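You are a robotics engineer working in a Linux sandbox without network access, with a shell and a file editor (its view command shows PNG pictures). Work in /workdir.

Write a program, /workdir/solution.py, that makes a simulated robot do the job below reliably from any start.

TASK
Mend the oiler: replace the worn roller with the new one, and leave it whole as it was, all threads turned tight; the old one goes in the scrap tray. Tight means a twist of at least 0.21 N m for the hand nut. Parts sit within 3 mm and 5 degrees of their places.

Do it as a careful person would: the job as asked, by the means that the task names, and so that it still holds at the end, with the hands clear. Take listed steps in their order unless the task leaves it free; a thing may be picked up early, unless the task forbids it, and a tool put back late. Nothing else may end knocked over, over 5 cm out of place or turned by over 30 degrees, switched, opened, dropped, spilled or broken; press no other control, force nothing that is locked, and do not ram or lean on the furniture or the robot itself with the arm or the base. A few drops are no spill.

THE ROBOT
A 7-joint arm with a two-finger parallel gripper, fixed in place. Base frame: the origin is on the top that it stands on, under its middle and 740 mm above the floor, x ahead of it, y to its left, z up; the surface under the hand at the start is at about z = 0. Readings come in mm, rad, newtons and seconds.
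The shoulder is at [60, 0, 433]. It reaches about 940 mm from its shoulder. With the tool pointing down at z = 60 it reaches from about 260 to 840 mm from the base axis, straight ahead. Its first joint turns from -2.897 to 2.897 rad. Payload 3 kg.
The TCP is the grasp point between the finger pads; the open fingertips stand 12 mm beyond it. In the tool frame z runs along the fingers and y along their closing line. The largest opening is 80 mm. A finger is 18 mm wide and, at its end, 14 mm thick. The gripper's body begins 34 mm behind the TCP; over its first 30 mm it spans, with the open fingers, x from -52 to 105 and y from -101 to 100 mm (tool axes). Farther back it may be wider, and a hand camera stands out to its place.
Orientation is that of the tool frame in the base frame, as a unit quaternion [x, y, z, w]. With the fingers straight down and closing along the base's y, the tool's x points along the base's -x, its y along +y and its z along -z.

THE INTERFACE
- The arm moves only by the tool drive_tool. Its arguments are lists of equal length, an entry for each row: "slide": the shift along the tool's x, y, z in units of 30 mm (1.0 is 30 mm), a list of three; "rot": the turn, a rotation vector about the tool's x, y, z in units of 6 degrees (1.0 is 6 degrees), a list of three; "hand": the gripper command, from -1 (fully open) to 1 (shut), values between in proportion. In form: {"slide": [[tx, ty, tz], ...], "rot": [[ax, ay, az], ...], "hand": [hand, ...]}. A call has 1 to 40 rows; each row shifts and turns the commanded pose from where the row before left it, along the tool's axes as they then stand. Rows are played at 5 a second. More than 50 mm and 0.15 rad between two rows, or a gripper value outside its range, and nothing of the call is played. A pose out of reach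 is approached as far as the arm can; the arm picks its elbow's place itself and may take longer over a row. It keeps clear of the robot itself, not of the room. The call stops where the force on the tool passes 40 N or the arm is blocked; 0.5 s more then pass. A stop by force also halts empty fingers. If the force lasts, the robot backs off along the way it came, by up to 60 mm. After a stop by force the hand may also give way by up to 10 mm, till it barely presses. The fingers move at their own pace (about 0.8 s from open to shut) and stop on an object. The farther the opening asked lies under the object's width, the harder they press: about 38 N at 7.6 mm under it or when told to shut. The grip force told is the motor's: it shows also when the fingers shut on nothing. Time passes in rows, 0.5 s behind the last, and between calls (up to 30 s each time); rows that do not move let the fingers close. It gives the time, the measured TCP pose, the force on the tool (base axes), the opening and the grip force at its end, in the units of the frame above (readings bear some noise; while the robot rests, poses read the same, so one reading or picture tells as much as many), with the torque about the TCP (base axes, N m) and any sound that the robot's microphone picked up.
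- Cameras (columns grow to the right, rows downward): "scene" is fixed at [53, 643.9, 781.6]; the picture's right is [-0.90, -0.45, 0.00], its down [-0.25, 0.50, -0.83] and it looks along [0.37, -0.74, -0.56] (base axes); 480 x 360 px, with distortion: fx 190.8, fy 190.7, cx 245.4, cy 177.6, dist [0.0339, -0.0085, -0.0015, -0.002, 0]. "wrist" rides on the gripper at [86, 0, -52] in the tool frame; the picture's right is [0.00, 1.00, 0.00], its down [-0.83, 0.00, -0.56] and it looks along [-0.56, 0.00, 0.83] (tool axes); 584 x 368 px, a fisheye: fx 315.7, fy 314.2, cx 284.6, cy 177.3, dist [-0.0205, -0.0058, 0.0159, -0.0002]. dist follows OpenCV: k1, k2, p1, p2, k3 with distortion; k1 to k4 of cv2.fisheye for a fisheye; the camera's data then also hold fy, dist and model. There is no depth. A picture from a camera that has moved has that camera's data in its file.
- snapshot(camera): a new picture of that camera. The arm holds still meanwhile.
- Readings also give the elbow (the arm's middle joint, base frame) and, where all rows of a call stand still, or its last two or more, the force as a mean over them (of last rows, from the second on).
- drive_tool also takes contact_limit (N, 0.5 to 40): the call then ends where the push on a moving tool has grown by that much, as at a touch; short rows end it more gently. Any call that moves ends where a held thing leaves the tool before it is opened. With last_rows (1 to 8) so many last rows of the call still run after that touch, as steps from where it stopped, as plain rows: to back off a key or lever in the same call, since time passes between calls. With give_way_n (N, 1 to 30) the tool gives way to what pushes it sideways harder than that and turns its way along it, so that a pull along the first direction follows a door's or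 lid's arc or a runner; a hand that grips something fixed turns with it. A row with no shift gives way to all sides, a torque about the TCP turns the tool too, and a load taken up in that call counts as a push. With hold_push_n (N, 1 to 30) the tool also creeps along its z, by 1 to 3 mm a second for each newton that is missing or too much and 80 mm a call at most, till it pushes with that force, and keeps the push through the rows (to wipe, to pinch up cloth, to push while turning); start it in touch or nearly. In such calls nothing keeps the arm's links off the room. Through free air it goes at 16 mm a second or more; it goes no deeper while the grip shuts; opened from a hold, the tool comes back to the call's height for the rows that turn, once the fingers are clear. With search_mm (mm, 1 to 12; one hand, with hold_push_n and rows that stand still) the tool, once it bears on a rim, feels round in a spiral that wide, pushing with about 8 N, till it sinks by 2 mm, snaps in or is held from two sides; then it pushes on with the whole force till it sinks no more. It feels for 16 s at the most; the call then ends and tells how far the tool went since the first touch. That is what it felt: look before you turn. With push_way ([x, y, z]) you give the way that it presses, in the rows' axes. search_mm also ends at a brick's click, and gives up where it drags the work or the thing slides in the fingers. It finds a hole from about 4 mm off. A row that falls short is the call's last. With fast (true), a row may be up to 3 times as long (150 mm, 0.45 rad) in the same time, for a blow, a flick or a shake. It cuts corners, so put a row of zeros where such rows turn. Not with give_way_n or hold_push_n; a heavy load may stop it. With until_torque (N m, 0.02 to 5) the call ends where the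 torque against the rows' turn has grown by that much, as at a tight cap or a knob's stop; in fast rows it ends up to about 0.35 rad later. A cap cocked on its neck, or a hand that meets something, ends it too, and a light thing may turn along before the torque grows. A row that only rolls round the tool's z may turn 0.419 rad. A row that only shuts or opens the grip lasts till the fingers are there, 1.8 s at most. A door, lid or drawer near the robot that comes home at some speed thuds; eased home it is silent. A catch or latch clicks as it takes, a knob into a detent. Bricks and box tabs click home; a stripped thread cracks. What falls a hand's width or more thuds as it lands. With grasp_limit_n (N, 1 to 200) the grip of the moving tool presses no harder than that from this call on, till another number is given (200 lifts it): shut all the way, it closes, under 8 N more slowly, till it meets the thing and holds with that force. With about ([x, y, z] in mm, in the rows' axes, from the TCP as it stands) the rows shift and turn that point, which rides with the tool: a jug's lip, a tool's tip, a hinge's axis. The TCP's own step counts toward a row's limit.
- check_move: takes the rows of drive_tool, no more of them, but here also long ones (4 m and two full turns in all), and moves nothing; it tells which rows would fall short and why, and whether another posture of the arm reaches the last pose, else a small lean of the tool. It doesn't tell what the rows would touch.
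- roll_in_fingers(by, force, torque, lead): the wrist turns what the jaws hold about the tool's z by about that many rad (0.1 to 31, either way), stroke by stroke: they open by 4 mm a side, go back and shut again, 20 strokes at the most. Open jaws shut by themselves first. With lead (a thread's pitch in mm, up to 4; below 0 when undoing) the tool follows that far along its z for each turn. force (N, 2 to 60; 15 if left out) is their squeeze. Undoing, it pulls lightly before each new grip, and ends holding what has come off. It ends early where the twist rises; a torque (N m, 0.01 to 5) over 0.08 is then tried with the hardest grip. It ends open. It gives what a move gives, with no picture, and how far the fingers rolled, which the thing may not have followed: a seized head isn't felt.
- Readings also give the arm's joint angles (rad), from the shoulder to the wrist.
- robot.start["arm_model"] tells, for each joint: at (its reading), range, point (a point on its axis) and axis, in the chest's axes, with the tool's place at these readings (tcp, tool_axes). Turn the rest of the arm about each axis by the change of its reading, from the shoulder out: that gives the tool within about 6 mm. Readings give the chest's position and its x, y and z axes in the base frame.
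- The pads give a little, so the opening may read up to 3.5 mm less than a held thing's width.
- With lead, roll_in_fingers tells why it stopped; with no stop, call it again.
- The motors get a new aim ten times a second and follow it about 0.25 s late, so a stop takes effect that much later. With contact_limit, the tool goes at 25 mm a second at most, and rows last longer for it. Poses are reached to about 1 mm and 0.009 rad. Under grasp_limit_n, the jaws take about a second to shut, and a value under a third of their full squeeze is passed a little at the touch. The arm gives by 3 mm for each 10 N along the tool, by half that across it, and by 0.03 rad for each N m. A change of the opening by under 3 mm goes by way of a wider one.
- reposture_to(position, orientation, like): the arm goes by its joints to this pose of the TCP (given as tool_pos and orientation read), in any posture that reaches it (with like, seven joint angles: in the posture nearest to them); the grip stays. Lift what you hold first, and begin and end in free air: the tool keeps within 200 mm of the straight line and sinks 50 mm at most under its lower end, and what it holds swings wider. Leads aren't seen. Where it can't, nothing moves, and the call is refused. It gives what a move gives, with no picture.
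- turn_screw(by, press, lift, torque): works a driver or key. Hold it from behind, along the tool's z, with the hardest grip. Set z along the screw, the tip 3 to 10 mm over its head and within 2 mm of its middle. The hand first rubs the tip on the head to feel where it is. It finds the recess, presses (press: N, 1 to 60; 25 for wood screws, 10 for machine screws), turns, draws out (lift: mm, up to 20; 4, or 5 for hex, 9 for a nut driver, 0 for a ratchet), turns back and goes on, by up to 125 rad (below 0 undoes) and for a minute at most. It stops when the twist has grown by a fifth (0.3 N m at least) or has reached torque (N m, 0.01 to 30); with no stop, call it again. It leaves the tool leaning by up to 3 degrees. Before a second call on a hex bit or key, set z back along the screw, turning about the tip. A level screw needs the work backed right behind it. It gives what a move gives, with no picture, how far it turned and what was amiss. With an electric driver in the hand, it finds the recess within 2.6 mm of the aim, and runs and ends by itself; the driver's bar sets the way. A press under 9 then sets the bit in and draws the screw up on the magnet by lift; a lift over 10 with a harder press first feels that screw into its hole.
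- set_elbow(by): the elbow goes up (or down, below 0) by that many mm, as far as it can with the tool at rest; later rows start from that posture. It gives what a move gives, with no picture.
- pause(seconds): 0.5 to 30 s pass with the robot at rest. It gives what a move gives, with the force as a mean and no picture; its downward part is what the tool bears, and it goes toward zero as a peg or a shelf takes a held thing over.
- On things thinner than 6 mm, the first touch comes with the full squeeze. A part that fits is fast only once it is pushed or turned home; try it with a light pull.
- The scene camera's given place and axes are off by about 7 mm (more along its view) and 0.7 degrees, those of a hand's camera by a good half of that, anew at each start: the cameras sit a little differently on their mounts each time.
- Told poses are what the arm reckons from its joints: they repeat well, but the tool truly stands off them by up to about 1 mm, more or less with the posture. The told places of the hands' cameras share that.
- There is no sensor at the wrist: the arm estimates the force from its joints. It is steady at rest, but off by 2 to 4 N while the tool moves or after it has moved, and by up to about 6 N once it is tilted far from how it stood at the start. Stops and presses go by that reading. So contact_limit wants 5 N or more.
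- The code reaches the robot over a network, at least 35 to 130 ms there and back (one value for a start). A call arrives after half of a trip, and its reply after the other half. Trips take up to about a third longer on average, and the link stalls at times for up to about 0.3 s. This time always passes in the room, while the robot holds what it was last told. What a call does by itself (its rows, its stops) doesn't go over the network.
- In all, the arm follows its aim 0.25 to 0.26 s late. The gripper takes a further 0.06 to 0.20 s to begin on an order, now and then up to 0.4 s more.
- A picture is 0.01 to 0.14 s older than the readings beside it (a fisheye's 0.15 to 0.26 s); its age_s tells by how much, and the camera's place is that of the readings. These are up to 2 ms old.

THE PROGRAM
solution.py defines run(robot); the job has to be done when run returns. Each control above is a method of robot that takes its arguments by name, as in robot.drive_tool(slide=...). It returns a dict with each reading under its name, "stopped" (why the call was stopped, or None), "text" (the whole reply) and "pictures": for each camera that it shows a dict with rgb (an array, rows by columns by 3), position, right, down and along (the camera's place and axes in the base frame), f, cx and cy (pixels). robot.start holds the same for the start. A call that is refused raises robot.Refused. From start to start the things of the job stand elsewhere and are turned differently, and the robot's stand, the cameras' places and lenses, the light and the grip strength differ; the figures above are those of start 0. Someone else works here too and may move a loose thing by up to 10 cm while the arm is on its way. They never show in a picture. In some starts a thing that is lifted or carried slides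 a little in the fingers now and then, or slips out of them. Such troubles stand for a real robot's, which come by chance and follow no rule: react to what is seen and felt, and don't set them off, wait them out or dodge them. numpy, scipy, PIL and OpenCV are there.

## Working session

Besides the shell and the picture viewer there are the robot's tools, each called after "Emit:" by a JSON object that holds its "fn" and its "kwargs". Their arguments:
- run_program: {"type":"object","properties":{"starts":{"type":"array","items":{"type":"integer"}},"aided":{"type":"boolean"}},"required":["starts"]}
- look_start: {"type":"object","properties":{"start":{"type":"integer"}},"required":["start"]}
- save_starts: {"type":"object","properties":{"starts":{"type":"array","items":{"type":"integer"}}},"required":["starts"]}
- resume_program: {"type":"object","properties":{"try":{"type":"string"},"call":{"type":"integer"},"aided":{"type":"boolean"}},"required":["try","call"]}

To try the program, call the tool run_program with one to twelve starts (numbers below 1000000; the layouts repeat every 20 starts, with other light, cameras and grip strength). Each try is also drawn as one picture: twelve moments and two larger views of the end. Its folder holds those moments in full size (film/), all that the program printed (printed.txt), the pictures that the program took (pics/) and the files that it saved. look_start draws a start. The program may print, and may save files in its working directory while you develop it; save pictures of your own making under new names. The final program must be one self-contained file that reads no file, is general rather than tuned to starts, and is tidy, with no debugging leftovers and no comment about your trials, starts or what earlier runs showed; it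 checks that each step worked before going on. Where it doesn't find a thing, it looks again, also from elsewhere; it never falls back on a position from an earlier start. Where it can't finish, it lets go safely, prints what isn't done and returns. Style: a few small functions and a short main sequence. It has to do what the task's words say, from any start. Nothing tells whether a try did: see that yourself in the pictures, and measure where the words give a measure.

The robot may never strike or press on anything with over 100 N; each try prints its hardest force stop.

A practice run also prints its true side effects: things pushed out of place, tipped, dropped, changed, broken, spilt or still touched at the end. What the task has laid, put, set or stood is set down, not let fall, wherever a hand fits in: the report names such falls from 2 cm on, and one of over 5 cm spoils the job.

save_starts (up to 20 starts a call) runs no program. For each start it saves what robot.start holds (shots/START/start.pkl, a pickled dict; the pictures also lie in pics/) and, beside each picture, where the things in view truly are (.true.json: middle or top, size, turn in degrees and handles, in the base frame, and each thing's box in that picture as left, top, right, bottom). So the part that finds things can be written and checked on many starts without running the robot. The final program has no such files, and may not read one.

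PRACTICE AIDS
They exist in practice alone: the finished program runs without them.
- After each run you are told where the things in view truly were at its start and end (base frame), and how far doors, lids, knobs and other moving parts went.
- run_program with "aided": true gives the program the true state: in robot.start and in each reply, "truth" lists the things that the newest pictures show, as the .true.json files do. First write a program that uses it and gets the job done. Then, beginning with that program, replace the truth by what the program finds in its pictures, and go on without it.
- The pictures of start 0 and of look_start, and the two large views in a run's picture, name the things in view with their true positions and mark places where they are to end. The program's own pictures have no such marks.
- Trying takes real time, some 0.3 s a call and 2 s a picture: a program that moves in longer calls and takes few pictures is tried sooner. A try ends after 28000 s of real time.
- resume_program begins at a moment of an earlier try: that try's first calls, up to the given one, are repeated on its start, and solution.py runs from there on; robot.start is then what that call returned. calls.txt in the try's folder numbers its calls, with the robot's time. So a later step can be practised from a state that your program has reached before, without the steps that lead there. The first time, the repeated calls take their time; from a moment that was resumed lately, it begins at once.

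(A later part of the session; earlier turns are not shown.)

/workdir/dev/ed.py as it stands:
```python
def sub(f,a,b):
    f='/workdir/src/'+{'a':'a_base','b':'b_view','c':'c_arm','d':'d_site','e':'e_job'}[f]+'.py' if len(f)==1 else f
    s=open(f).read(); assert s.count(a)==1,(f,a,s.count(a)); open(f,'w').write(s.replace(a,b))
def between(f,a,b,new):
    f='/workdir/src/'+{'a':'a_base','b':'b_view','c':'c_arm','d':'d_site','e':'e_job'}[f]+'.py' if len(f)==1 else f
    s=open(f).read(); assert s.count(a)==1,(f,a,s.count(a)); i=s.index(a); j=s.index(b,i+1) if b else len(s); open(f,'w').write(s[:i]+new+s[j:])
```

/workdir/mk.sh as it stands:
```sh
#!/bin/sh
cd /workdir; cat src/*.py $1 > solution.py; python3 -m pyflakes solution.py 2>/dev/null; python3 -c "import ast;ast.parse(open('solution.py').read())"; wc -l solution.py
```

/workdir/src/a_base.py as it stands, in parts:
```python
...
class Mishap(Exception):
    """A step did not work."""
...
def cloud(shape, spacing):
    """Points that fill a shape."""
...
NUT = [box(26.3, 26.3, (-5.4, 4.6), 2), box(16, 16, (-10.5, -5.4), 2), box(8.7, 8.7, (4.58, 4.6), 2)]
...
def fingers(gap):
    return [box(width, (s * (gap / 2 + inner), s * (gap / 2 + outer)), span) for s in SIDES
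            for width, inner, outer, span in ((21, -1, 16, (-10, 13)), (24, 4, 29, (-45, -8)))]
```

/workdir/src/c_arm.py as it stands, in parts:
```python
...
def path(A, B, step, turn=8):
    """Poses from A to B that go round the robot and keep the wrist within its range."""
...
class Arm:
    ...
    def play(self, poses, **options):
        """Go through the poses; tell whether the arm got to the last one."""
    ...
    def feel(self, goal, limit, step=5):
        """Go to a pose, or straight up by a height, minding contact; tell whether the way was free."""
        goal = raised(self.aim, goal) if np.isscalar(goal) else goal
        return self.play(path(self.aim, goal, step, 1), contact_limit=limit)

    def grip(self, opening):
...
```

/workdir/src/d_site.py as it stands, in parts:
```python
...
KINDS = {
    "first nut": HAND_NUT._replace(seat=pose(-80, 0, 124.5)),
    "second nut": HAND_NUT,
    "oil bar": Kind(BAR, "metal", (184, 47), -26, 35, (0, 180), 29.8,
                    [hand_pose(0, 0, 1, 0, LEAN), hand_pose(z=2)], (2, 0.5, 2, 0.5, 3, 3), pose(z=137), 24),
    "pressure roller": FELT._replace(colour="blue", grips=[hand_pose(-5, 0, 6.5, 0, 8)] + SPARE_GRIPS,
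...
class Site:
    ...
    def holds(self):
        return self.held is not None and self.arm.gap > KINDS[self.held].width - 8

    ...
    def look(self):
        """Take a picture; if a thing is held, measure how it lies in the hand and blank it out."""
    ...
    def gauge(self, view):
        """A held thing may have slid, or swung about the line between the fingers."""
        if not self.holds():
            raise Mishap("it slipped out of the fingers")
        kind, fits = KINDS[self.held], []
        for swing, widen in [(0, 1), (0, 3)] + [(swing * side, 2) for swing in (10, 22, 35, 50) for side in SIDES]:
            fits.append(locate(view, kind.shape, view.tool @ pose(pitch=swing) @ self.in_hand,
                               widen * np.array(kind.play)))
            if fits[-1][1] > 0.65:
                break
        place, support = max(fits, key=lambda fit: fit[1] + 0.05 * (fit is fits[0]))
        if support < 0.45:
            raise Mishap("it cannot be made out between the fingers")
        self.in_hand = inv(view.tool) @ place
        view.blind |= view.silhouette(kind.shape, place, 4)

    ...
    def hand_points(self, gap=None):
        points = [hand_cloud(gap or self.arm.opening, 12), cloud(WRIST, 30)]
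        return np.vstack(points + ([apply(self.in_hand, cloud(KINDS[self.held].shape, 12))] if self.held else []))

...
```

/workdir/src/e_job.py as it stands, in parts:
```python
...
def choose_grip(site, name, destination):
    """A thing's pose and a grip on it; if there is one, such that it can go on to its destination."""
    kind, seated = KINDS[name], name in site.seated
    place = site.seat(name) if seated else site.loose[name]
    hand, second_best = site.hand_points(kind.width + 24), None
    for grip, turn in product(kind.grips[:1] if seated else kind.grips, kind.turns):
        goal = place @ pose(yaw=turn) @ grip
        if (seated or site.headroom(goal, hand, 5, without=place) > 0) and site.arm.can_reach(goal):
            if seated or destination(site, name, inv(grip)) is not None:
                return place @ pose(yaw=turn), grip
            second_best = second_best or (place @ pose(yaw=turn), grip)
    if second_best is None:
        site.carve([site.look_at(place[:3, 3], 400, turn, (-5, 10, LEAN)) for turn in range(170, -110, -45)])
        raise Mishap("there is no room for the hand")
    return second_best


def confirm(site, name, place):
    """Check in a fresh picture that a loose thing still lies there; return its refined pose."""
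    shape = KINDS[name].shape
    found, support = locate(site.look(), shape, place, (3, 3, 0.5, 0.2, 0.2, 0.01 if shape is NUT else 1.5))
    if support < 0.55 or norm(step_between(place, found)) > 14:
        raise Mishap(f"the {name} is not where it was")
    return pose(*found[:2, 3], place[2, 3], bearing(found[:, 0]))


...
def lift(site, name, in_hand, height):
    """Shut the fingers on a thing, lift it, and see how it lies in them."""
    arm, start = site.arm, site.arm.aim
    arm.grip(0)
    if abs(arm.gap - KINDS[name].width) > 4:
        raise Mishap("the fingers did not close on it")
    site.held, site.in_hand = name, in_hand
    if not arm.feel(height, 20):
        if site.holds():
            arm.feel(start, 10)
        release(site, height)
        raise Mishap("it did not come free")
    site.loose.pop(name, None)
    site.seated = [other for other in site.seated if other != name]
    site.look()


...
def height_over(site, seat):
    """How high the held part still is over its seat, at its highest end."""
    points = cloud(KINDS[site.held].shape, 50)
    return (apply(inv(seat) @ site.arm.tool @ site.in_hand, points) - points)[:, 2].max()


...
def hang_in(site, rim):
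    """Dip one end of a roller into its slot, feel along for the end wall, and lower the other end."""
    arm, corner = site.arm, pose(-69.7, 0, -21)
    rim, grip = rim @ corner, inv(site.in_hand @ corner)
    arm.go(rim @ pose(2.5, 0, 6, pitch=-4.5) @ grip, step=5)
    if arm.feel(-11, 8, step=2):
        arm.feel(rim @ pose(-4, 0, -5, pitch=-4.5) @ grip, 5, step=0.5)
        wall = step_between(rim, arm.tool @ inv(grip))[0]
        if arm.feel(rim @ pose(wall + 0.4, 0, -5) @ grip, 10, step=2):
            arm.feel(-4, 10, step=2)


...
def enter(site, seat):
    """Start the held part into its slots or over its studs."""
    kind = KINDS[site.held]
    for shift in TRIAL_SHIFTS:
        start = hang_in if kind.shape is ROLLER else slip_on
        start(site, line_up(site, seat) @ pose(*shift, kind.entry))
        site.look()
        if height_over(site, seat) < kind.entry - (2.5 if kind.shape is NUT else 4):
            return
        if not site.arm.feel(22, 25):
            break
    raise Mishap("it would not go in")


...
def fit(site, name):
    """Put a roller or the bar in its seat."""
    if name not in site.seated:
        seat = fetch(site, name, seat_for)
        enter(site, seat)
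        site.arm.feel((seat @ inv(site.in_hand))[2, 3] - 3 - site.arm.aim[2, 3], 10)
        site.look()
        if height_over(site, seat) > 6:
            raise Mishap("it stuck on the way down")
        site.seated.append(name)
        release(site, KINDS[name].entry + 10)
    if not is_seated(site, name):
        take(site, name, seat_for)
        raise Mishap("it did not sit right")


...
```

View /workdir/pics/a.png

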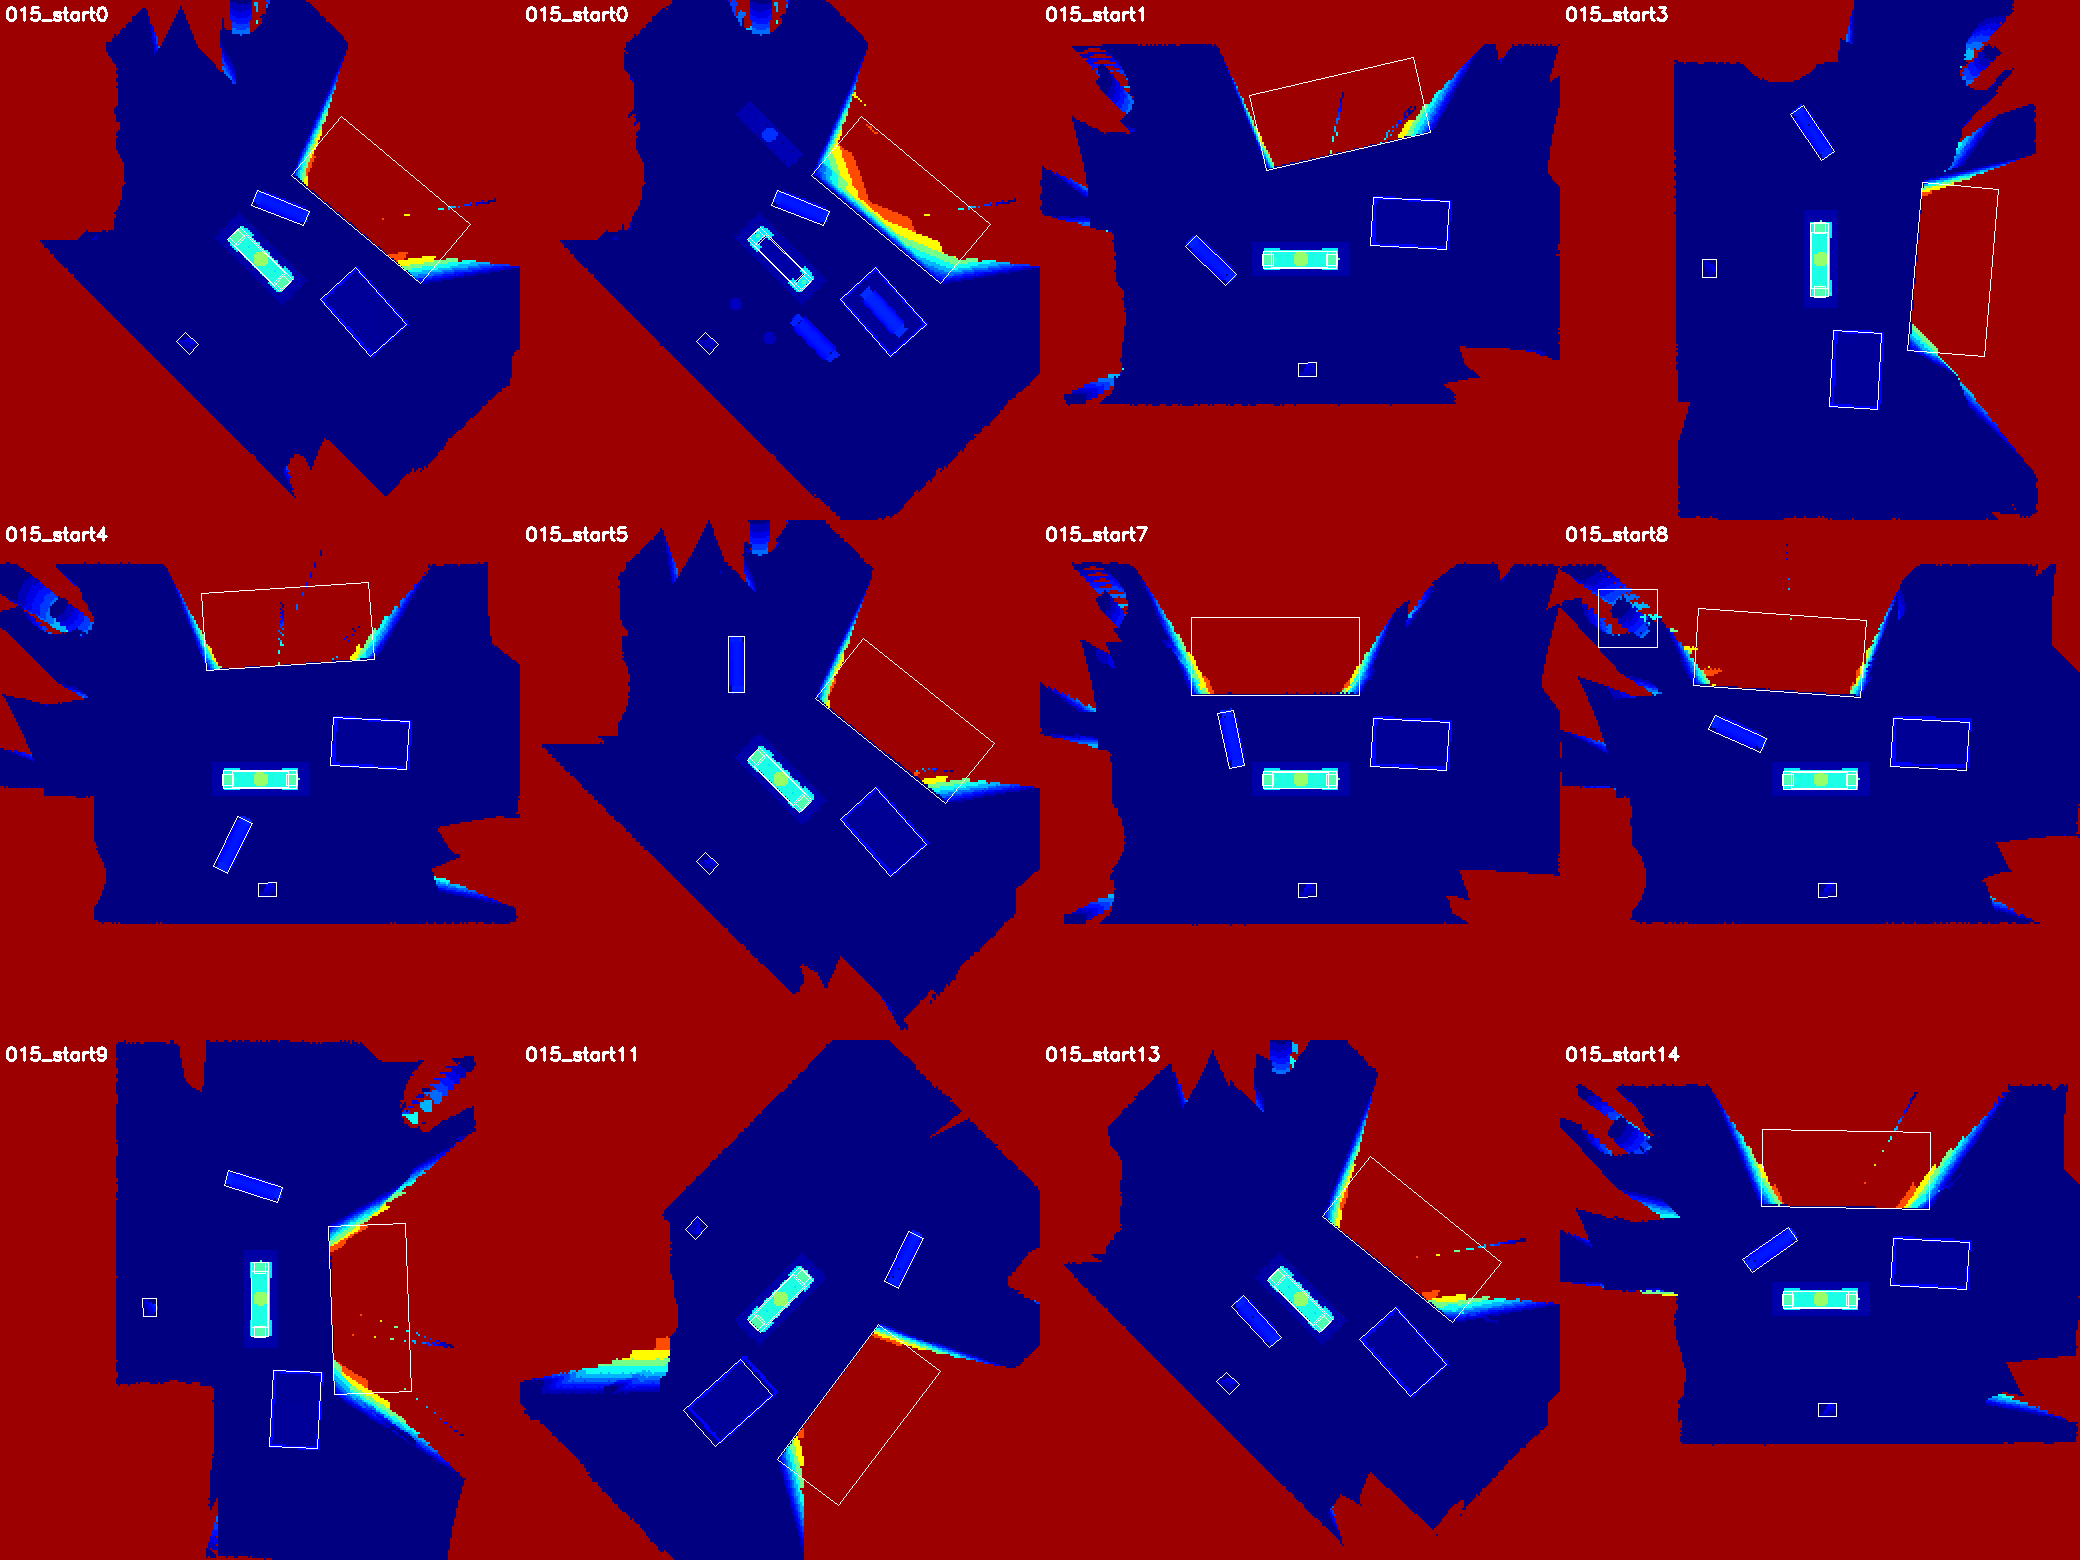

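```bash
cd /workdir/dev && cat > e2.py <<'E'
from ed import *
sub('c','''        return self.play(path(self.aim, goal, step, 1), contact_limit=limit)
''','''        *poses, last = [self.aim] + path(self.aim, goal, step, 1)
        return self.play(poses[1:] + path(poses[-1], last, 1.5), contact_limit=limit)
''')
sub('d','''        place, support = max(fits, key=lambda fit: fit[1] + 0.05 * (fit is fits[0]))
''','''        place, support = max(fits, key=lambda fit: fit[1] + 0.1 * (fit is fits[0]))
''')
sub('e','''    hand, second_best = site.hand_points(kind.width + 24), None
''','''    hand, second_best = np.vstack([site.hand_points(kind.width + 24), cloud(fingers(kind.width), 8)]), None
''')
sub('e','''    if abs(arm.gap - KINDS[name].width) > 4:
        raise Mishap("the fingers did not close on it")
    site.held''','''    if not -4 < arm.gap - KINDS[name].width < 2:
        raise Mishap("the fingers did not close on it alone")
    site.held''')
sub('e','''            arm.feel(-4, 10, step=2)''','''            arm.feel(-6, 10, step=2)''')
sub('e','''kind.entry - (2.5 if kind.shape is NUT else 4)''','''kind.entry - (2.5 if kind.shape is NUT else 3.5)''')
sub('e','''        site.arm.feel((seat @ inv(site.in_hand))[2, 3] - 3 - site.arm.aim[2, 3], 10)
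        site.look()
        if height_over(site, seat) > 6:
''','''        bottom = (seat @ inv(site.in_hand))[2, 3]
        site.arm.feel(bottom - 2 - site.arm.aim[2, 3], 10)
        if site.arm.tool[2, 3] > bottom + 6 or not site.holds():
''')
sub('e','''        site.look()
        if height_over(site, seat) < kind''','''        in_hand = site.in_hand
        site.look()
        height, site.in_hand = height_over(site, seat), in_hand
        if height < kind''')
E
python3 e2.py; cd ..; ./mk.sh dev/debug.py; sed -n '/^def enter/,/^def off_seat/p' src/e_job.py
```

```text
1156 solution.py
def enter(site, seat):
    """Start the held part into its slots or over its studs."""
    kind = KINDS[site.held]
    for shift in TRIAL_SHIFTS:
        start = hang_in if kind.shape is ROLLER else slip_on
        start(site, line_up(site, seat) @ pose(*shift, kind.entry))
        in_hand = site.in_hand
        site.look()
        height, site.in_hand = height_over(site, seat), in_hand
        if height < kind.entry - (2.5 if kind.shape is NUT else 3.5):
            return
        if not site.arm.feel(22, 25):
            break
    raise Mishap("it would not go in")


def off_seat(site, name):
```

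Emit:
{"fn": "run_program", "kwargs": {"starts": [0,2,6,7,10,11,12,15,16,17,18,19], "aided": true}}

```text
start 0: the program ran to its end; ended at 1073 s after 627 calls; force stops 4, the hardest at 40 N; side effects: none; picture: runs/016_start0/film.png
truly, at the start (base frame, mm): new roller middle [508.0, -51.0, 21.0], turned 158.0 degrees; pressure roller middle [456.0, -180.0, 79.0], turned -45.0 degrees; oil bar middle [456.0, -180.0, 126.0], turned -45.0 degrees; hand nut middle [400.0, -124.0, 122.0], turned -45.0 degrees; hand nut middle [513.0, -237.0, 122.0], turned -45.0 degrees; worn roller middle [456.0, -180.0, 37.0], turned -45.0 degrees; scrap tray top [714.0, -311.0, 4.0], turned -48.0 degrees; pawl middle [275.0, -389.0, 14.0], turned -44.0 degrees
truly, at the end (base frame, mm): new roller middle [457.0, -180.0, 37.0], turned 135.0 degrees; oil bar middle [456.0, -181.0, 126.0], turned -45.0 degrees; hand nut middle [400.0, -124.0, 121.0], turned 157.0 degrees; hand nut middle [513.0, -237.0, 121.0], turned -82.0 degrees; worn roller middle [715.0, -310.0, 25.0], turned 132.0 degrees; scrap tray top [714.0, -311.0, 4.0], turned -48.0 degrees; leaflet middle [758.0, -30.0, 133.0], turned -40.0 degrees; pawl middle [275.0, -389.0, 14.0], turned -44.0 degrees; scrap tray middle [714.0, -311.0, 18.0], turned -48.0 degrees
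The new roller: there is no room for the hand.
The first nut: it did not run down its stud.
The first nut: it did not run down its stud.
The first nut: the wrist was stopped in a turn.
The first nut: the wrist was stopped in a turn.
The first nut: the wrist was stopped in a turn.
The first nut: the wrist was stopped in a turn.
Stopped: the first nut could not be dealt with. Not done: screw_on first nut
END real 1348 cpu 45

start 2: the program ran to its end; ended at 944 s after 483 calls; force stops 1, the hardest at 40 N; side effects: none; picture: runs/016_start2/film.png
truly, at the start (base frame, mm): new roller middle [649.0, 154.0, 21.0], turned 57.0 degrees; oil bar middle [527.0, 251.0, 126.0], turned -135.0 degrees; hand nut middle [583.0, 307.0, 122.0], turned -135.0 degrees; hand nut middle [470.0, 194.0, 122.0], turned -135.0 degrees; worn roller middle [527.0, 251.0, 37.0], turned -135.0 degrees; scrap tray top [396.0, -7.0, 4.0], turned -138.0 degrees; scrap tray middle [396.0, -7.0, 18.0], turned -138.0 degrees; leaflet middle [813.0, 46.0, 133.0], turned -146.0 degrees
truly, at the end (base frame, mm): new roller middle [526.0, 251.0, 37.0], turned 45.0 degrees; oil bar middle [527.0, 250.0, 126.0], turned -135.0 degrees; hand nut middle [583.0, 307.0, 121.0], turned -110.0 degrees; hand nut middle [470.0, 194.0, 121.0], turned -161.0 degrees; worn roller middle [396.0, -8.0, 25.0], turned -138.0 degrees; scrap tray top [396.0, -7.0, 4.0], turned -138.0 degrees; scrap tray middle [396.0, -7.0, 18.0], turned -138.0 degrees; pawl middle [319.0, 432.0, 14.0], turned -134.0 degrees; leaflet middle [813.0, 46.0, 133.0], turned -146.0 degrees
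The second nut: the wrist was stopped in a turn.
The oiler is mended.
END real 1219 cpu 40

start 6: the program ran to its end; ended at 1284 s after 603 calls; force stops 2, the hardest at 40 N; side effects: none; picture: runs/016_start6/film.png
truly, at the start (base frame, mm): new roller middle [284.0, 287.0, 21.0], turned 50.0 degrees; pressure roller middle [500.0, 245.0, 79.0], turned 0.0 degrees; oil bar middle [500.0, 245.0, 126.0], turned 0.0 degrees; hand nut middle [420.0, 245.0, 122.0], turned 0.0 degrees; hand nut middle [580.0, 245.0, 122.0], turned 0.0 degrees; worn roller middle [500.0, 245.0, 37.0], turned 0.0 degrees; scrap tray top [775.0, 335.0, 4.0], turned -3.0 degrees; leaflet middle [526.0, 571.0, 133.0], turned 6.0 degrees
truly, at the end (base frame, mm): new roller middle [500.0, 244.0, 37.0], turned 0.0 degrees; pressure roller middle [500.0, 245.0, 79.0], turned 0.0 degrees; oil bar middle [500.0, 245.0, 126.0], turned 0.0 degrees; hand nut middle [501.0, 86.0, 8.0], turned 60.0 degrees; hand nut middle [580.0, 245.0, 121.0], turned -169.0 degrees; worn roller middle [769.0, 336.0, 25.0], turned 177.0 degrees; scrap tray top [775.0, 335.0, 4.0], turned -3.0 degrees; scrap tray middle [775.0, 335.0, 18.0], turned -3.0 degrees; leaflet middle [526.0, 571.0, 133.0], turned 6.0 degrees; pawl middle [519.0, -30.0, 14.0], turned 1.0 degrees
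The second nut: it did not run down its stud.
The second nut: the wrist was stopped in a turn.
The second nut: the wrist was stopped in a turn.
The second nut: it did not run down its stud.
The second nut: it did not run down its stud.
The second nut: it did not run down its stud.
Stopped: the second nut could not be dealt with. Not done: screw_on second nut, screw_on first nut
END real 1504 cpu 35

start 7: the program ran to its end; ended at 624 s after 357 calls; force stops 0; side effects: oil nut1 is still touched; picture: runs/016_start7/film.png
truly, at the start (base frame, mm): new roller middle [378.0, 247.0, 21.0], turned 102.0 degrees; pressure roller middle [550.0, 145.0, 79.0], turned 0.0 degrees; oil bar middle [550.0, 145.0, 126.0], turned 0.0 degrees; hand nut middle [470.0, 145.0, 122.0], turned 0.0 degrees; hand nut middle [630.0, 145.0, 122.0], turned 0.0 degrees; worn roller middle [550.0, 145.0, 37.0], turned 0.0 degrees; scrap tray top [825.0, 235.0, 4.0], turned -3.0 degrees; leaflet middle [489.0, 454.0, 133.0], turned 0.0 degrees
truly, at the end (base frame, mm): new roller middle [550.0, 144.0, 37.0], turned 0.0 degrees; pressure roller middle [550.0, 145.0, 79.0], turned 0.0 degrees; oil bar middle [550.0, 145.0, 126.0], turned 0.0 degrees; hand nut middle [550.0, -15.0, 8.0], turned 13.0 degrees; hand nut middle [611.0, 140.0, 191.0], turned 121.0 degrees; worn roller middle [809.0, 246.0, 25.0], turned 176.0 degrees; scrap tray top [825.0, 235.0, 4.0], turned -3.0 degrees; scrap tray middle [825.0, 235.0, 18.0], turned -3.0 degrees; pawl middle [569.0, -130.0, 14.0], turned 1.0 degrees; leaflet middle [489.0, 454.0, 133.0], turned 0.0 degrees
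The second nut: the arm was stopped on its way.
The pressure roller: it did not come free.
The second nut: it cannot be made out between the fingers.
The second nut: it cannot be made out between the fingers.
The second nut: it cannot be made out between the fingers.
The second nut: it cannot be made out between the fingers.
The second nut: it lies too far askew in the fingers.
The second nut: there is no free place on the bench.
Stopped: the second nut could not be dealt with. Not done: screw_on second nut, screw_on first nut
END real 851 cpu 48

start 10: the program ran to its end; ended at 339 s after 211 calls; force stops 0; side effects: oil roller on the floor; picture: runs/016_start10/film.png
truly, at the start (base frame, mm): new roller middle [341.0, 709.0, 21.0], turned 120.0 degrees; pressure roller middle [245.0, 400.0, 79.0], turned -90.0 degrees; oil bar middle [245.0, 400.0, 126.0], turned -90.0 degrees; hand nut middle [245.0, 480.0, 122.0], turned -90.0 degrees; hand nut middle [245.0, 320.0, 122.0], turned -90.0 degrees; worn roller middle [245.0, 400.0, 37.0], turned -90.0 degrees; scrap tray top [335.0, 125.0, 4.0], turned -93.0 degrees; pawl middle [-30.0, 380.0, 14.0], turned -89.0 degrees
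truly, at the end (base frame, mm): new roller middle [341.0, 709.0, 21.0], turned 120.0 degrees; oil bar middle [365.0, 520.0, 24.0], turned -90.0 degrees; hand nut middle [125.0, 560.0, 8.0], turned -65.0 degrees; hand nut middle [85.0, 440.0, 8.0], turned -97.0 degrees; worn roller middle [245.0, 400.0, 37.0], turned -90.0 degrees; scrap tray top [335.0, 125.0, 4.0], turned -93.0 degrees; scrap tray middle [335.0, 125.0, 18.0], turned -93.0 degrees; leaflet middle [613.0, 429.0, 133.0], turned -102.0 degrees
The pressure roller: the arm was stopped on its way.
Stopped: the pressure roller was not found. Not done: lay_aside pressure roller, scrap worn roller, fit new roller, fit pressure roller, fit oil bar, screw_on second nut, screw_on first nut
END real 447 cpu 17

start 11: the program ran to its end; ended at 803 s after 470 calls; force stops 0; side effects: none; picture: runs/016_start11/film.png
truly, at the start (base frame, mm): new roller middle [695.0, 139.0, 21.0], turned 64.0 degrees; pressure roller middle [385.0, 39.0, 79.0], turned -135.0 degrees; oil bar middle [385.0, 39.0, 126.0], turned -135.0 degrees; hand nut middle [442.0, 95.0, 122.0], turned -135.0 degrees; hand nut middle [329.0, -18.0, 122.0], turned -135.0 degrees; worn roller middle [385.0, 39.0, 37.0], turned -135.0 degrees; scrap tray top [255.0, -219.0, 4.0], turned -138.0 degrees; leaflet middle [582.0, -249.0, 133.0], turned -127.0 degrees
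truly, at the end (base frame, mm): new roller middle [385.0, 38.0, 37.0], turned 45.0 degrees; pressure roller middle [385.0, 39.0, 79.0], turned -135.0 degrees; oil bar middle [385.0, 39.0, 126.0], turned -135.0 degrees; hand nut middle [442.0, 95.0, 121.0], turned 134.0 degrees; hand nut middle [329.0, -18.0, 121.0], turned -176.0 degrees; worn roller middle [255.0, -220.0, 25.0], turned -138.0 degrees; scrap tray top [254.0, -219.0, 4.0], turned -138.0 degrees; scrap tray middle [254.0, -219.0, 18.0], turned -138.0 degrees; pawl middle [177.0, 219.0, 14.0], turned -134.0 degrees; leaflet middle [582.0, -249.0, 133.0], turned -127.0 degrees
The oiler is mended.
END real 1098 cpu 36

start 12: the program ran to its end; ended at 1062 s after 571 calls; force stops 6, the hardest at 40 N; side effects: none; picture: runs/016_start12/film.png
truly, at the start (base frame, mm): new roller middle [400.0, 272.0, 21.0], turned -147.0 degrees; pressure roller middle [534.0, 244.0, 79.0], turned 45.0 degrees; oil bar middle [534.0, 244.0, 126.0], turned 45.0 degrees; hand nut middle [477.0, 187.0, 122.0], turned 45.0 degrees; hand nut middle [590.0, 301.0, 122.0], turned 45.0 degrees; worn roller middle [534.0, 244.0, 37.0], turned 45.0 degrees; scrap tray top [665.0, 502.0, 4.0], turned 42.0 degrees; leaflet middle [331.0, 525.0, 133.0], turned 37.0 degrees
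truly, at the end (base frame, mm): new roller middle [534.0, 244.0, 37.0], turned 45.0 degrees; pressure roller middle [534.0, 244.0, 79.0], turned 45.0 degrees; oil bar middle [534.0, 244.0, 126.0], turned 45.0 degrees; hand nut middle [477.0, 187.0, 121.0], turned 126.0 degrees; hand nut middle [590.0, 301.0, 121.0], turned -75.0 degrees; worn roller middle [664.0, 502.0, 25.0], turned -138.0 degrees; scrap tray top [664.0, 502.0, 4.0], turned 42.0 degrees; leaflet middle [331.0, 525.0, 133.0], turned 37.0 degrees; pawl middle [742.0, 63.0, 14.0], turned 46.0 degrees; scrap tray middle [664.0, 502.0, 18.0], turned 42.0 degrees
The new roller: it did not come free.
The second nut: it did not come free.
The first nut: it did not run down its stud.
The first nut: the wrist was stopped in a turn.
The first nut: the wrist was stopped in a turn.
The first nut: the wrist was stopped in a turn.
The first nut: the wrist was stopped in a turn.
The first nut: the wrist was stopped in a turn.
Stopped: the first nut could not be dealt with. Not done: screw_on first nut
END real 1398 cpu 39

start 15: the program ran to its end; ended at 877 s after 488 calls; force stops 1, the hardest at 40 N; side effects: none; picture: runs/016_start15/film.png
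truly, at the start (base frame, mm): new roller middle [527.0, 341.0, 21.0], turned -39.0 degrees; pressure roller middle [550.0, 195.0, 79.0], turned 0.0 degrees; oil bar middle [550.0, 195.0, 126.0], turned 0.0 degrees; hand nut middle [470.0, 195.0, 122.0], turned 0.0 degrees; hand nut middle [630.0, 195.0, 122.0], turned 0.0 degrees; worn roller middle [550.0, 195.0, 37.0], turned 0.0 degrees; scrap tray top [825.0, 285.0, 4.0], turned -3.0 degrees; steel strip coil middle [70.0, 600.0, 20.0], turned 0.0 degrees
truly, at the end (base frame, mm): new roller middle [550.0, 195.0, 37.0], turned 0.0 degrees; pressure roller middle [550.0, 195.0, 79.0], turned 0.0 degrees; oil bar middle [550.0, 195.0, 126.0], turned 0.0 degrees; hand nut middle [470.0, 195.0, 121.0], turned 13.0 degrees; hand nut middle [630.0, 195.0, 121.0], turned -147.0 degrees; worn roller middle [825.0, 285.0, 25.0], turned 177.0 degrees; scrap tray top [825.0, 285.0, 4.0], turned -3.0 degrees; leaflet middle [640.0, 537.0, 133.0], turned -4.0 degrees; pawl middle [569.0, -80.0, 14.0], turned 1.0 degrees; scrap tray middle [825.0, 285.0, 18.0], turned -3.0 degrees
The pressure roller: it stuck on the way down.
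The oiler is mended.
END real 1135 cpu 39

start 16: the program ran to its end; ended at 1155 s after 652 calls; force stops 5, the hardest at 40 N; side effects: none; picture: runs/016_start16/film.png
truly, at the start (base frame, mm): new roller middle [347.0, 272.0, 21.0], turned -171.0 degrees; pressure roller middle [322.0, 456.0, 79.0], turned 45.0 degrees; oil bar middle [322.0, 456.0, 126.0], turned 45.0 degrees; hand nut middle [265.0, 400.0, 122.0], turned 45.0 degrees; hand nut middle [378.0, 513.0, 122.0], turned 45.0 degrees; worn roller middle [322.0, 456.0, 37.0], turned 45.0 degrees; scrap tray top [452.0, 714.0, 4.0], turned 42.0 degrees; pawl middle [530.0, 276.0, 14.0], turned 46.0 degrees
truly, at the end (base frame, mm): new roller middle [321.0, 456.0, 37.0], turned -135.0 degrees; pressure roller middle [322.0, 456.0, 79.0], turned 45.0 degrees; oil bar middle [322.0, 457.0, 126.0], turned -135.0 degrees; hand nut middle [265.0, 400.0, 121.0], turned -59.0 degrees; hand nut middle [378.0, 513.0, 121.0], turned 53.0 degrees; worn roller middle [452.0, 715.0, 25.0], turned -138.0 degrees; scrap tray top [452.0, 714.0, 4.0], turned 42.0 degrees; leaflet middle [195.0, 728.0, 133.0], turned 47.0 degrees; pawl middle [530.0, 276.0, 14.0], turned 46.0 degrees; scrap tray middle [452.0, 714.0, 18.0], turned 42.0 degrees
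The new roller: the arm was stopped on its way.
The new roller: the arm was stopped on its way.
The oil bar: the arm was stopped on its way.
The first nut: it did not run down its stud.
The first nut: the wrist was stopped in a turn.
The first nut: the wrist was stopped in a turn.
The first nut: the wrist was stopped in a turn.
The first nut: the wrist was stopped in a turn.
The first nut: the wrist was stopped in a turn.
Stopped: the first nut could not be dealt with. Not done: screw_on first nut
END real 1462 cpu 45

start 17: the program ran to its end; ended at 553 s after 357 calls; force stops 0; side effects: none; picture: runs/016_start17/film.png
truly, at the start (base frame, mm): new roller middle [368.0, 273.0, 21.0], turned 179.0 degrees; pressure roller middle [450.0, 145.0, 79.0], turned 0.0 degrees; oil bar middle [450.0, 145.0, 126.0], turned 0.0 degrees; hand nut middle [370.0, 145.0, 122.0], turned 0.0 degrees; hand nut middle [530.0, 145.0, 122.0], turned 0.0 degrees; worn roller middle [450.0, 145.0, 37.0], turned 0.0 degrees; scrap tray top [725.0, 235.0, 4.0], turned -3.0 degrees; leaflet middle [354.0, 454.0, 133.0], turned 7.0 degrees; scrap tray middle [725.0, 235.0, 18.0], turned -3.0 degrees
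truly, at the end (base frame, mm): new roller middle [368.0, 273.0, 21.0], turned 179.0 degrees; pressure roller middle [649.0, -76.0, 21.0], turned 0.0 degrees; oil bar middle [670.0, 65.0, 24.0], turned 0.0 degrees; hand nut middle [448.0, -15.0, 8.0], turned 18.0 degrees; hand nut middle [589.0, 5.0, 8.0], turned 91.0 degrees; worn roller middle [727.0, 235.0, 25.0], turned -3.0 degrees; scrap tray top [725.0, 235.0, 4.0], turned -3.0 degrees; leaflet middle [354.0, 454.0, 133.0], turned 7.0 degrees
The new roller: there is no room for the hand.
The new roller: there is no room for the hand.
The new roller: there is no room for the hand.
The new roller: there is no room for the hand.
The new roller: there is no room for the hand.
The new roller: there is no room for the hand.
Stopped: the new roller could not be dealt with. Not done: fit new roller, fit pressure roller, fit oil bar, screw_on second nut, screw_on first nut
END real 677 cpu 40

start 18: the program ran to its end; ended at 472 s after 302 calls; force stops 0; side effects: oil felt is still touched; picture: runs/016_start18/film.png
truly, at the start (base frame, mm): new roller middle [284.0, -135.0, 21.0], turned -111.0 degrees; pressure roller middle [491.0, -216.0, 79.0], turned -45.0 degrees; oil bar middle [491.0, -216.0, 126.0], turned -45.0 degrees; hand nut middle [435.0, -159.0, 122.0], turned -45.0 degrees; hand nut middle [548.0, -272.0, 122.0], turned -45.0 degrees; worn roller middle [491.0, -216.0, 37.0], turned -45.0 degrees; scrap tray top [750.0, -346.0, 4.0], turned -48.0 degrees; pawl middle [311.0, -424.0, 14.0], turned -44.0 degrees
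truly, at the end (base frame, mm): new roller middle [246.0, -92.0, 216.0], turned -113.0 degrees; pressure roller middle [576.0, -414.0, 21.0], turned -45.0 degrees; oil bar middle [265.0, -301.0, 24.0], turned -45.0 degrees; hand nut middle [378.0, -328.0, 8.0], turned -127.0 degrees; worn roller middle [751.0, -347.0, 25.0], turned 132.0 degrees; pawl middle [311.0, -424.0, 14.0], turned -44.0 degrees; leaflet middle [622.0, 70.0, 133.0], turned -27.0 degrees
The pressure roller: it did not come free.
The worn roller: it did not come free.
The new roller: the new roller is not where it was.
The new roller: there is no free place on the bench.
The new roller: there is no free place on the bench.
The new roller: there is no free place on the bench.
The new roller: there is no free place on the bench.
The new roller: there is no free place on the bench.
Stopped: the new roller could not be dealt with. Not done: fit new roller, fit pressure roller, fit oil bar, screw_on second nut, screw_on first nut
END real 578 cpu 23

start 19: the program ran to its end; ended at 1117 s after 500 calls; force stops 0; side effects: none; picture: runs/016_start19/film.png
truly, at the start (base frame, mm): new roller middle [251.0, 456.0, 21.0], turned 70.0 degrees; pressure roller middle [550.0, 245.0, 79.0], turned 0.0 degrees; oil bar middle [550.0, 245.0, 126.0], turned 0.0 degrees; hand nut middle [470.0, 245.0, 122.0], turned 0.0 degrees; hand nut middle [630.0, 245.0, 122.0], turned 0.0 degrees; worn roller middle [550.0, 245.0, 37.0], turned 0.0 degrees; scrap tray top [825.0, 335.0, 4.0], turned -3.0 degrees; leaflet middle [585.0, 566.0, 133.0], turned 5.0 degrees; pawl middle [569.0, -30.0, 14.0], turned 1.0 degrees
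truly, at the end (base frame, mm): new roller middle [550.0, 244.0, 37.0], turned 0.0 degrees; pressure roller middle [550.0, 245.0, 79.0], turned 0.0 degrees; oil bar middle [550.0, 245.0, 126.0], turned 0.0 degrees; hand nut middle [470.0, 245.0, 121.0], turned -53.0 degrees; hand nut middle [630.0, 245.0, 121.0], turned 31.0 degrees; worn roller middle [809.0, 327.0, 25.0], turned 177.0 degrees; scrap tray top [825.0, 335.0, 4.0], turned -3.0 degrees; leaflet middle [585.0, 566.0, 133.0], turned 5.0 degrees; pawl middle [569.0, -30.0, 14.0], turned 1.0 degrees; scrap tray middle [825.0, 335.0, 18.0], turned -3.0 degrees
The second nut: it did not run down its stud.
The oiler is mended.
END real 1395 cpu 35
```

```bash
cd /workdir; for s in 0 2 6 11 12 15 16 19; do echo "-- $s"; grep -A3 "== off_seat \['[fs].* nut\|VERIFY" runs/016_start$s/log.txt | grep "VERIFY\|locate" | cut -c1-150 | head -7; done
```

```text
-- 0
   VERIFY [(121.0, -74.0)] [(121.0, -82.0)] 0.15 0.27 0.07
       locate NUT [ 511.96 -237.71  126.9   -45.18   -0.02    0.02] moved [-0.04 -0.15  2.27 -0.01 -0.01  0.  ] q 0.87
   VERIFY [(121.0, 176.0)] [(121.0, 166.0)] 0.15 0.38 0.03
       locate NUT [ 398.45 -124.15  128.41  -45.19    0.01    0.84] moved [-0.6  -0.62  3.79  0.81  0.02 -0.  ] q 0.81
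       locate NUT [ 398.55 -123.99  127.6   -45.18    0.3     0.71] moved [-0.64 -0.44  2.98  0.68  0.3   0.  ] q 0.84
   VERIFY [(121.0, 161.0)] [(121.0, 161.0)] 0.02 -0.1 0.07
       locate NUT [ 398.29 -123.98  128.18  -45.18   -0.28    0.08] moved [-0.83 -0.61  3.57  0.04 -0.27  0.01] q 0.83
-- 2
       locate NUT [583.69 306.6  126.65  44.9   -0.27   0.45] moved [-0.19  0.1   2.21  0.52 -0.31 -0.01] q 0.89
   VERIFY [(121.0, -110.0)] [(121.0, -110.0)] -0.03 0.07 0.05
       locate NUT [583.45 306.88 125.05  44.92  -0.11  -0.18] moved [-0.16  0.48  0.61 -0.1  -0.16  0.01] q 0.85
   VERIFY [(121.0, -145.0)] [(121.0, -161.0)] -0.12 -0.29 -0.16
       locate NUT [469.97 192.7  126.89  44.91   0.43   0.47] moved [-1.14 -0.27  2.33  0.54  0.39  0.  ] q 0.87
-- 6
   VERIFY [(121.0, -148.0)] [(121.0, -156.0)] 0.08 0.12 -0.05
       locate NUT [580.98 243.08 129.23   0.18  -0.1    0.17] moved [ 0.7  -1.23  5.04  0.16 -0.11  0.  ] q 0.83
       locate NUT [580.82 243.32 129.27   0.18  -0.32   0.18] moved [ 0.54 -1.    5.08  0.17 -0.32  0.  ] q 0.81
       locate NUT [580.71 243.34 128.64   0.18   0.46   0.14] moved [ 0.43 -0.97  4.45  0.13  0.45  0.  ] q 0.84
       locate NUT [580.5  243.48 128.19   0.18   0.63   0.38] moved [ 0.23 -0.83  4.    0.37  0.63 -0.  ] q 0.82
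   VERIFY [(121.0, -167.0)] [(121.0, -167.0)] -0.15 0.06 -0.17
       locate NUT [580.72 243.39 128.27   0.17   0.33   0.37] moved [ 0.45 -0.92  4.08  0.36  0.33 -0.  ] q 0.85
-- 11
   VERIFY [(121.0, 139.0)] [(121.0, 134.0)] 0.04 0.03 -0.11
       locate NUT [441.96  95.09 127.6   45.39  -0.6   -0.03] moved [-0.29 -0.89  3.16 -0.01 -0.62  0.  ] q 0.85
   VERIFY [(121.0, -165.0)] [(121.0, -176.0)] -0.27 -0.19 -0.14
       locate NUT [328.36 -18.32 127.14  45.39  -0.83   0.03] moved [-0.8   0.33  2.63  0.06 -0.85  0.  ] q 0.85
-- 12
   VERIFY [(121.0, -65.0)] [(121.0, -75.0)] -0.18 0.02 0.08
       locate NUT [590.65 300.74 125.83  45.15   0.12  -0.1 ] moved [-0.28 -0.23  1.77 -0.07  0.12  0.  ] q 0.87
   VERIFY [(121.0, 132.0)] [(121.0, 129.0)] 0.04 0.04 0.05
       locate NUT [477.3  186.8  128.08  45.15  -0.8    0.41] moved [-1.   -0.24  4.03  0.45 -0.79  0.  ] q 0.87
       locate NUT [477.31 186.86 128.32  45.14  -0.05   0.65] moved [-0.95 -0.2   4.28  0.69 -0.05 -0.  ] q 0.86
       locate NUT [477.14 187.02 127.31  45.15  -0.25  -0.08] moved [-0.96  0.03  3.27 -0.04 -0.24  0.  ] q 0.85
       locate NUT [477.23 186.98 127.76  45.14   0.21  -0.23] moved [-0.92 -0.06  3.71 -0.19  0.21 -0.  ] q 0.87
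-- 15
   VERIFY [(121.0, -139.0)] [(121.0, -147.0)] 0.02 0.24 0.11
       locate NUT [630.8  193.4  126.83   0.21   0.15   0.55] moved [ 0.11 -0.95  3.36  0.52  0.16 -0.  ] q 0.82
   VERIFY [(121.0, 24.0)] [(121.0, 13.0)] -0.13 0.24 0.0
       locate NUT [470.07 193.81 126.9    0.21   0.36   0.62] moved [-0.62  0.06  3.44  0.6   0.37 -0.  ] q 0.86
-- 16
   VERIFY [(121.0, 63.0)] [(121.0, 53.0)] -0.09 0.01 0.0
       locate NUT [378.61 511.86 128.29  45.11  -0.29   0.14] moved [ 0.1  -0.74  2.95  0.1  -0.27 -0.  ] q 0.85
   VERIFY [(121.0, -44.0)] [(121.0, -51.0)] -0.01 0.28 -0.04
       locate NUT [265.13 398.   129.27  45.11   0.03   0.7 ] moved [-0.65 -0.69  3.97  0.66  0.04 -0.  ] q 0.84
       locate NUT [265.2  398.45 128.24  45.1   -0.4    0.04] moved [-0.29 -0.43  2.94  0.   -0.38 -0.01] q 0.85
       locate NUT [265.36 398.15 129.53  45.12  -0.22  -0.4 ] moved [-0.39 -0.76  4.24 -0.43 -0.21  0.  ] q 0.84
       locate NUT [265.23 397.88 128.11  45.11  -0.08   0.2 ] moved [-0.67 -0.85  2.81  0.17 -0.06 -0.  ] q 0.85
-- 19
   VERIFY [(121.0, 40.0)] [(121.0, 33.0)] -0.22 0.28 -0.06
       locate NUT [630.12 243.93 128.07   0.19  -0.22   0.67] moved [ 0.24 -0.89  3.56  0.68 -0.24  0.  ] q 0.87
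       locate NUT [630.12 244.15 126.7    0.19   0.19  -0.36] moved [ 0.24 -0.67  2.18 -0.35  0.17  0.  ] q 0.88
   VERIFY [(121.0, 31.0)] [(121.0, 31.0)] -0.04 0.3 -0.13
       locate NUT [630.18 243.95 127.6    0.19   0.18  -0.18] moved [ 0.3  -0.87  3.08 -0.17  0.17  0.  ] q 0.88
   VERIFY [(121.0, -43.0)] [(121.0, -53.0)] -0.22 0.0 -0.32
       locate NUT [469.59 244.02 127.07   0.19   0.12  -0.12] moved [-0.28 -0.27  2.51 -0.1   0.1   0.  ] q 0.8
```

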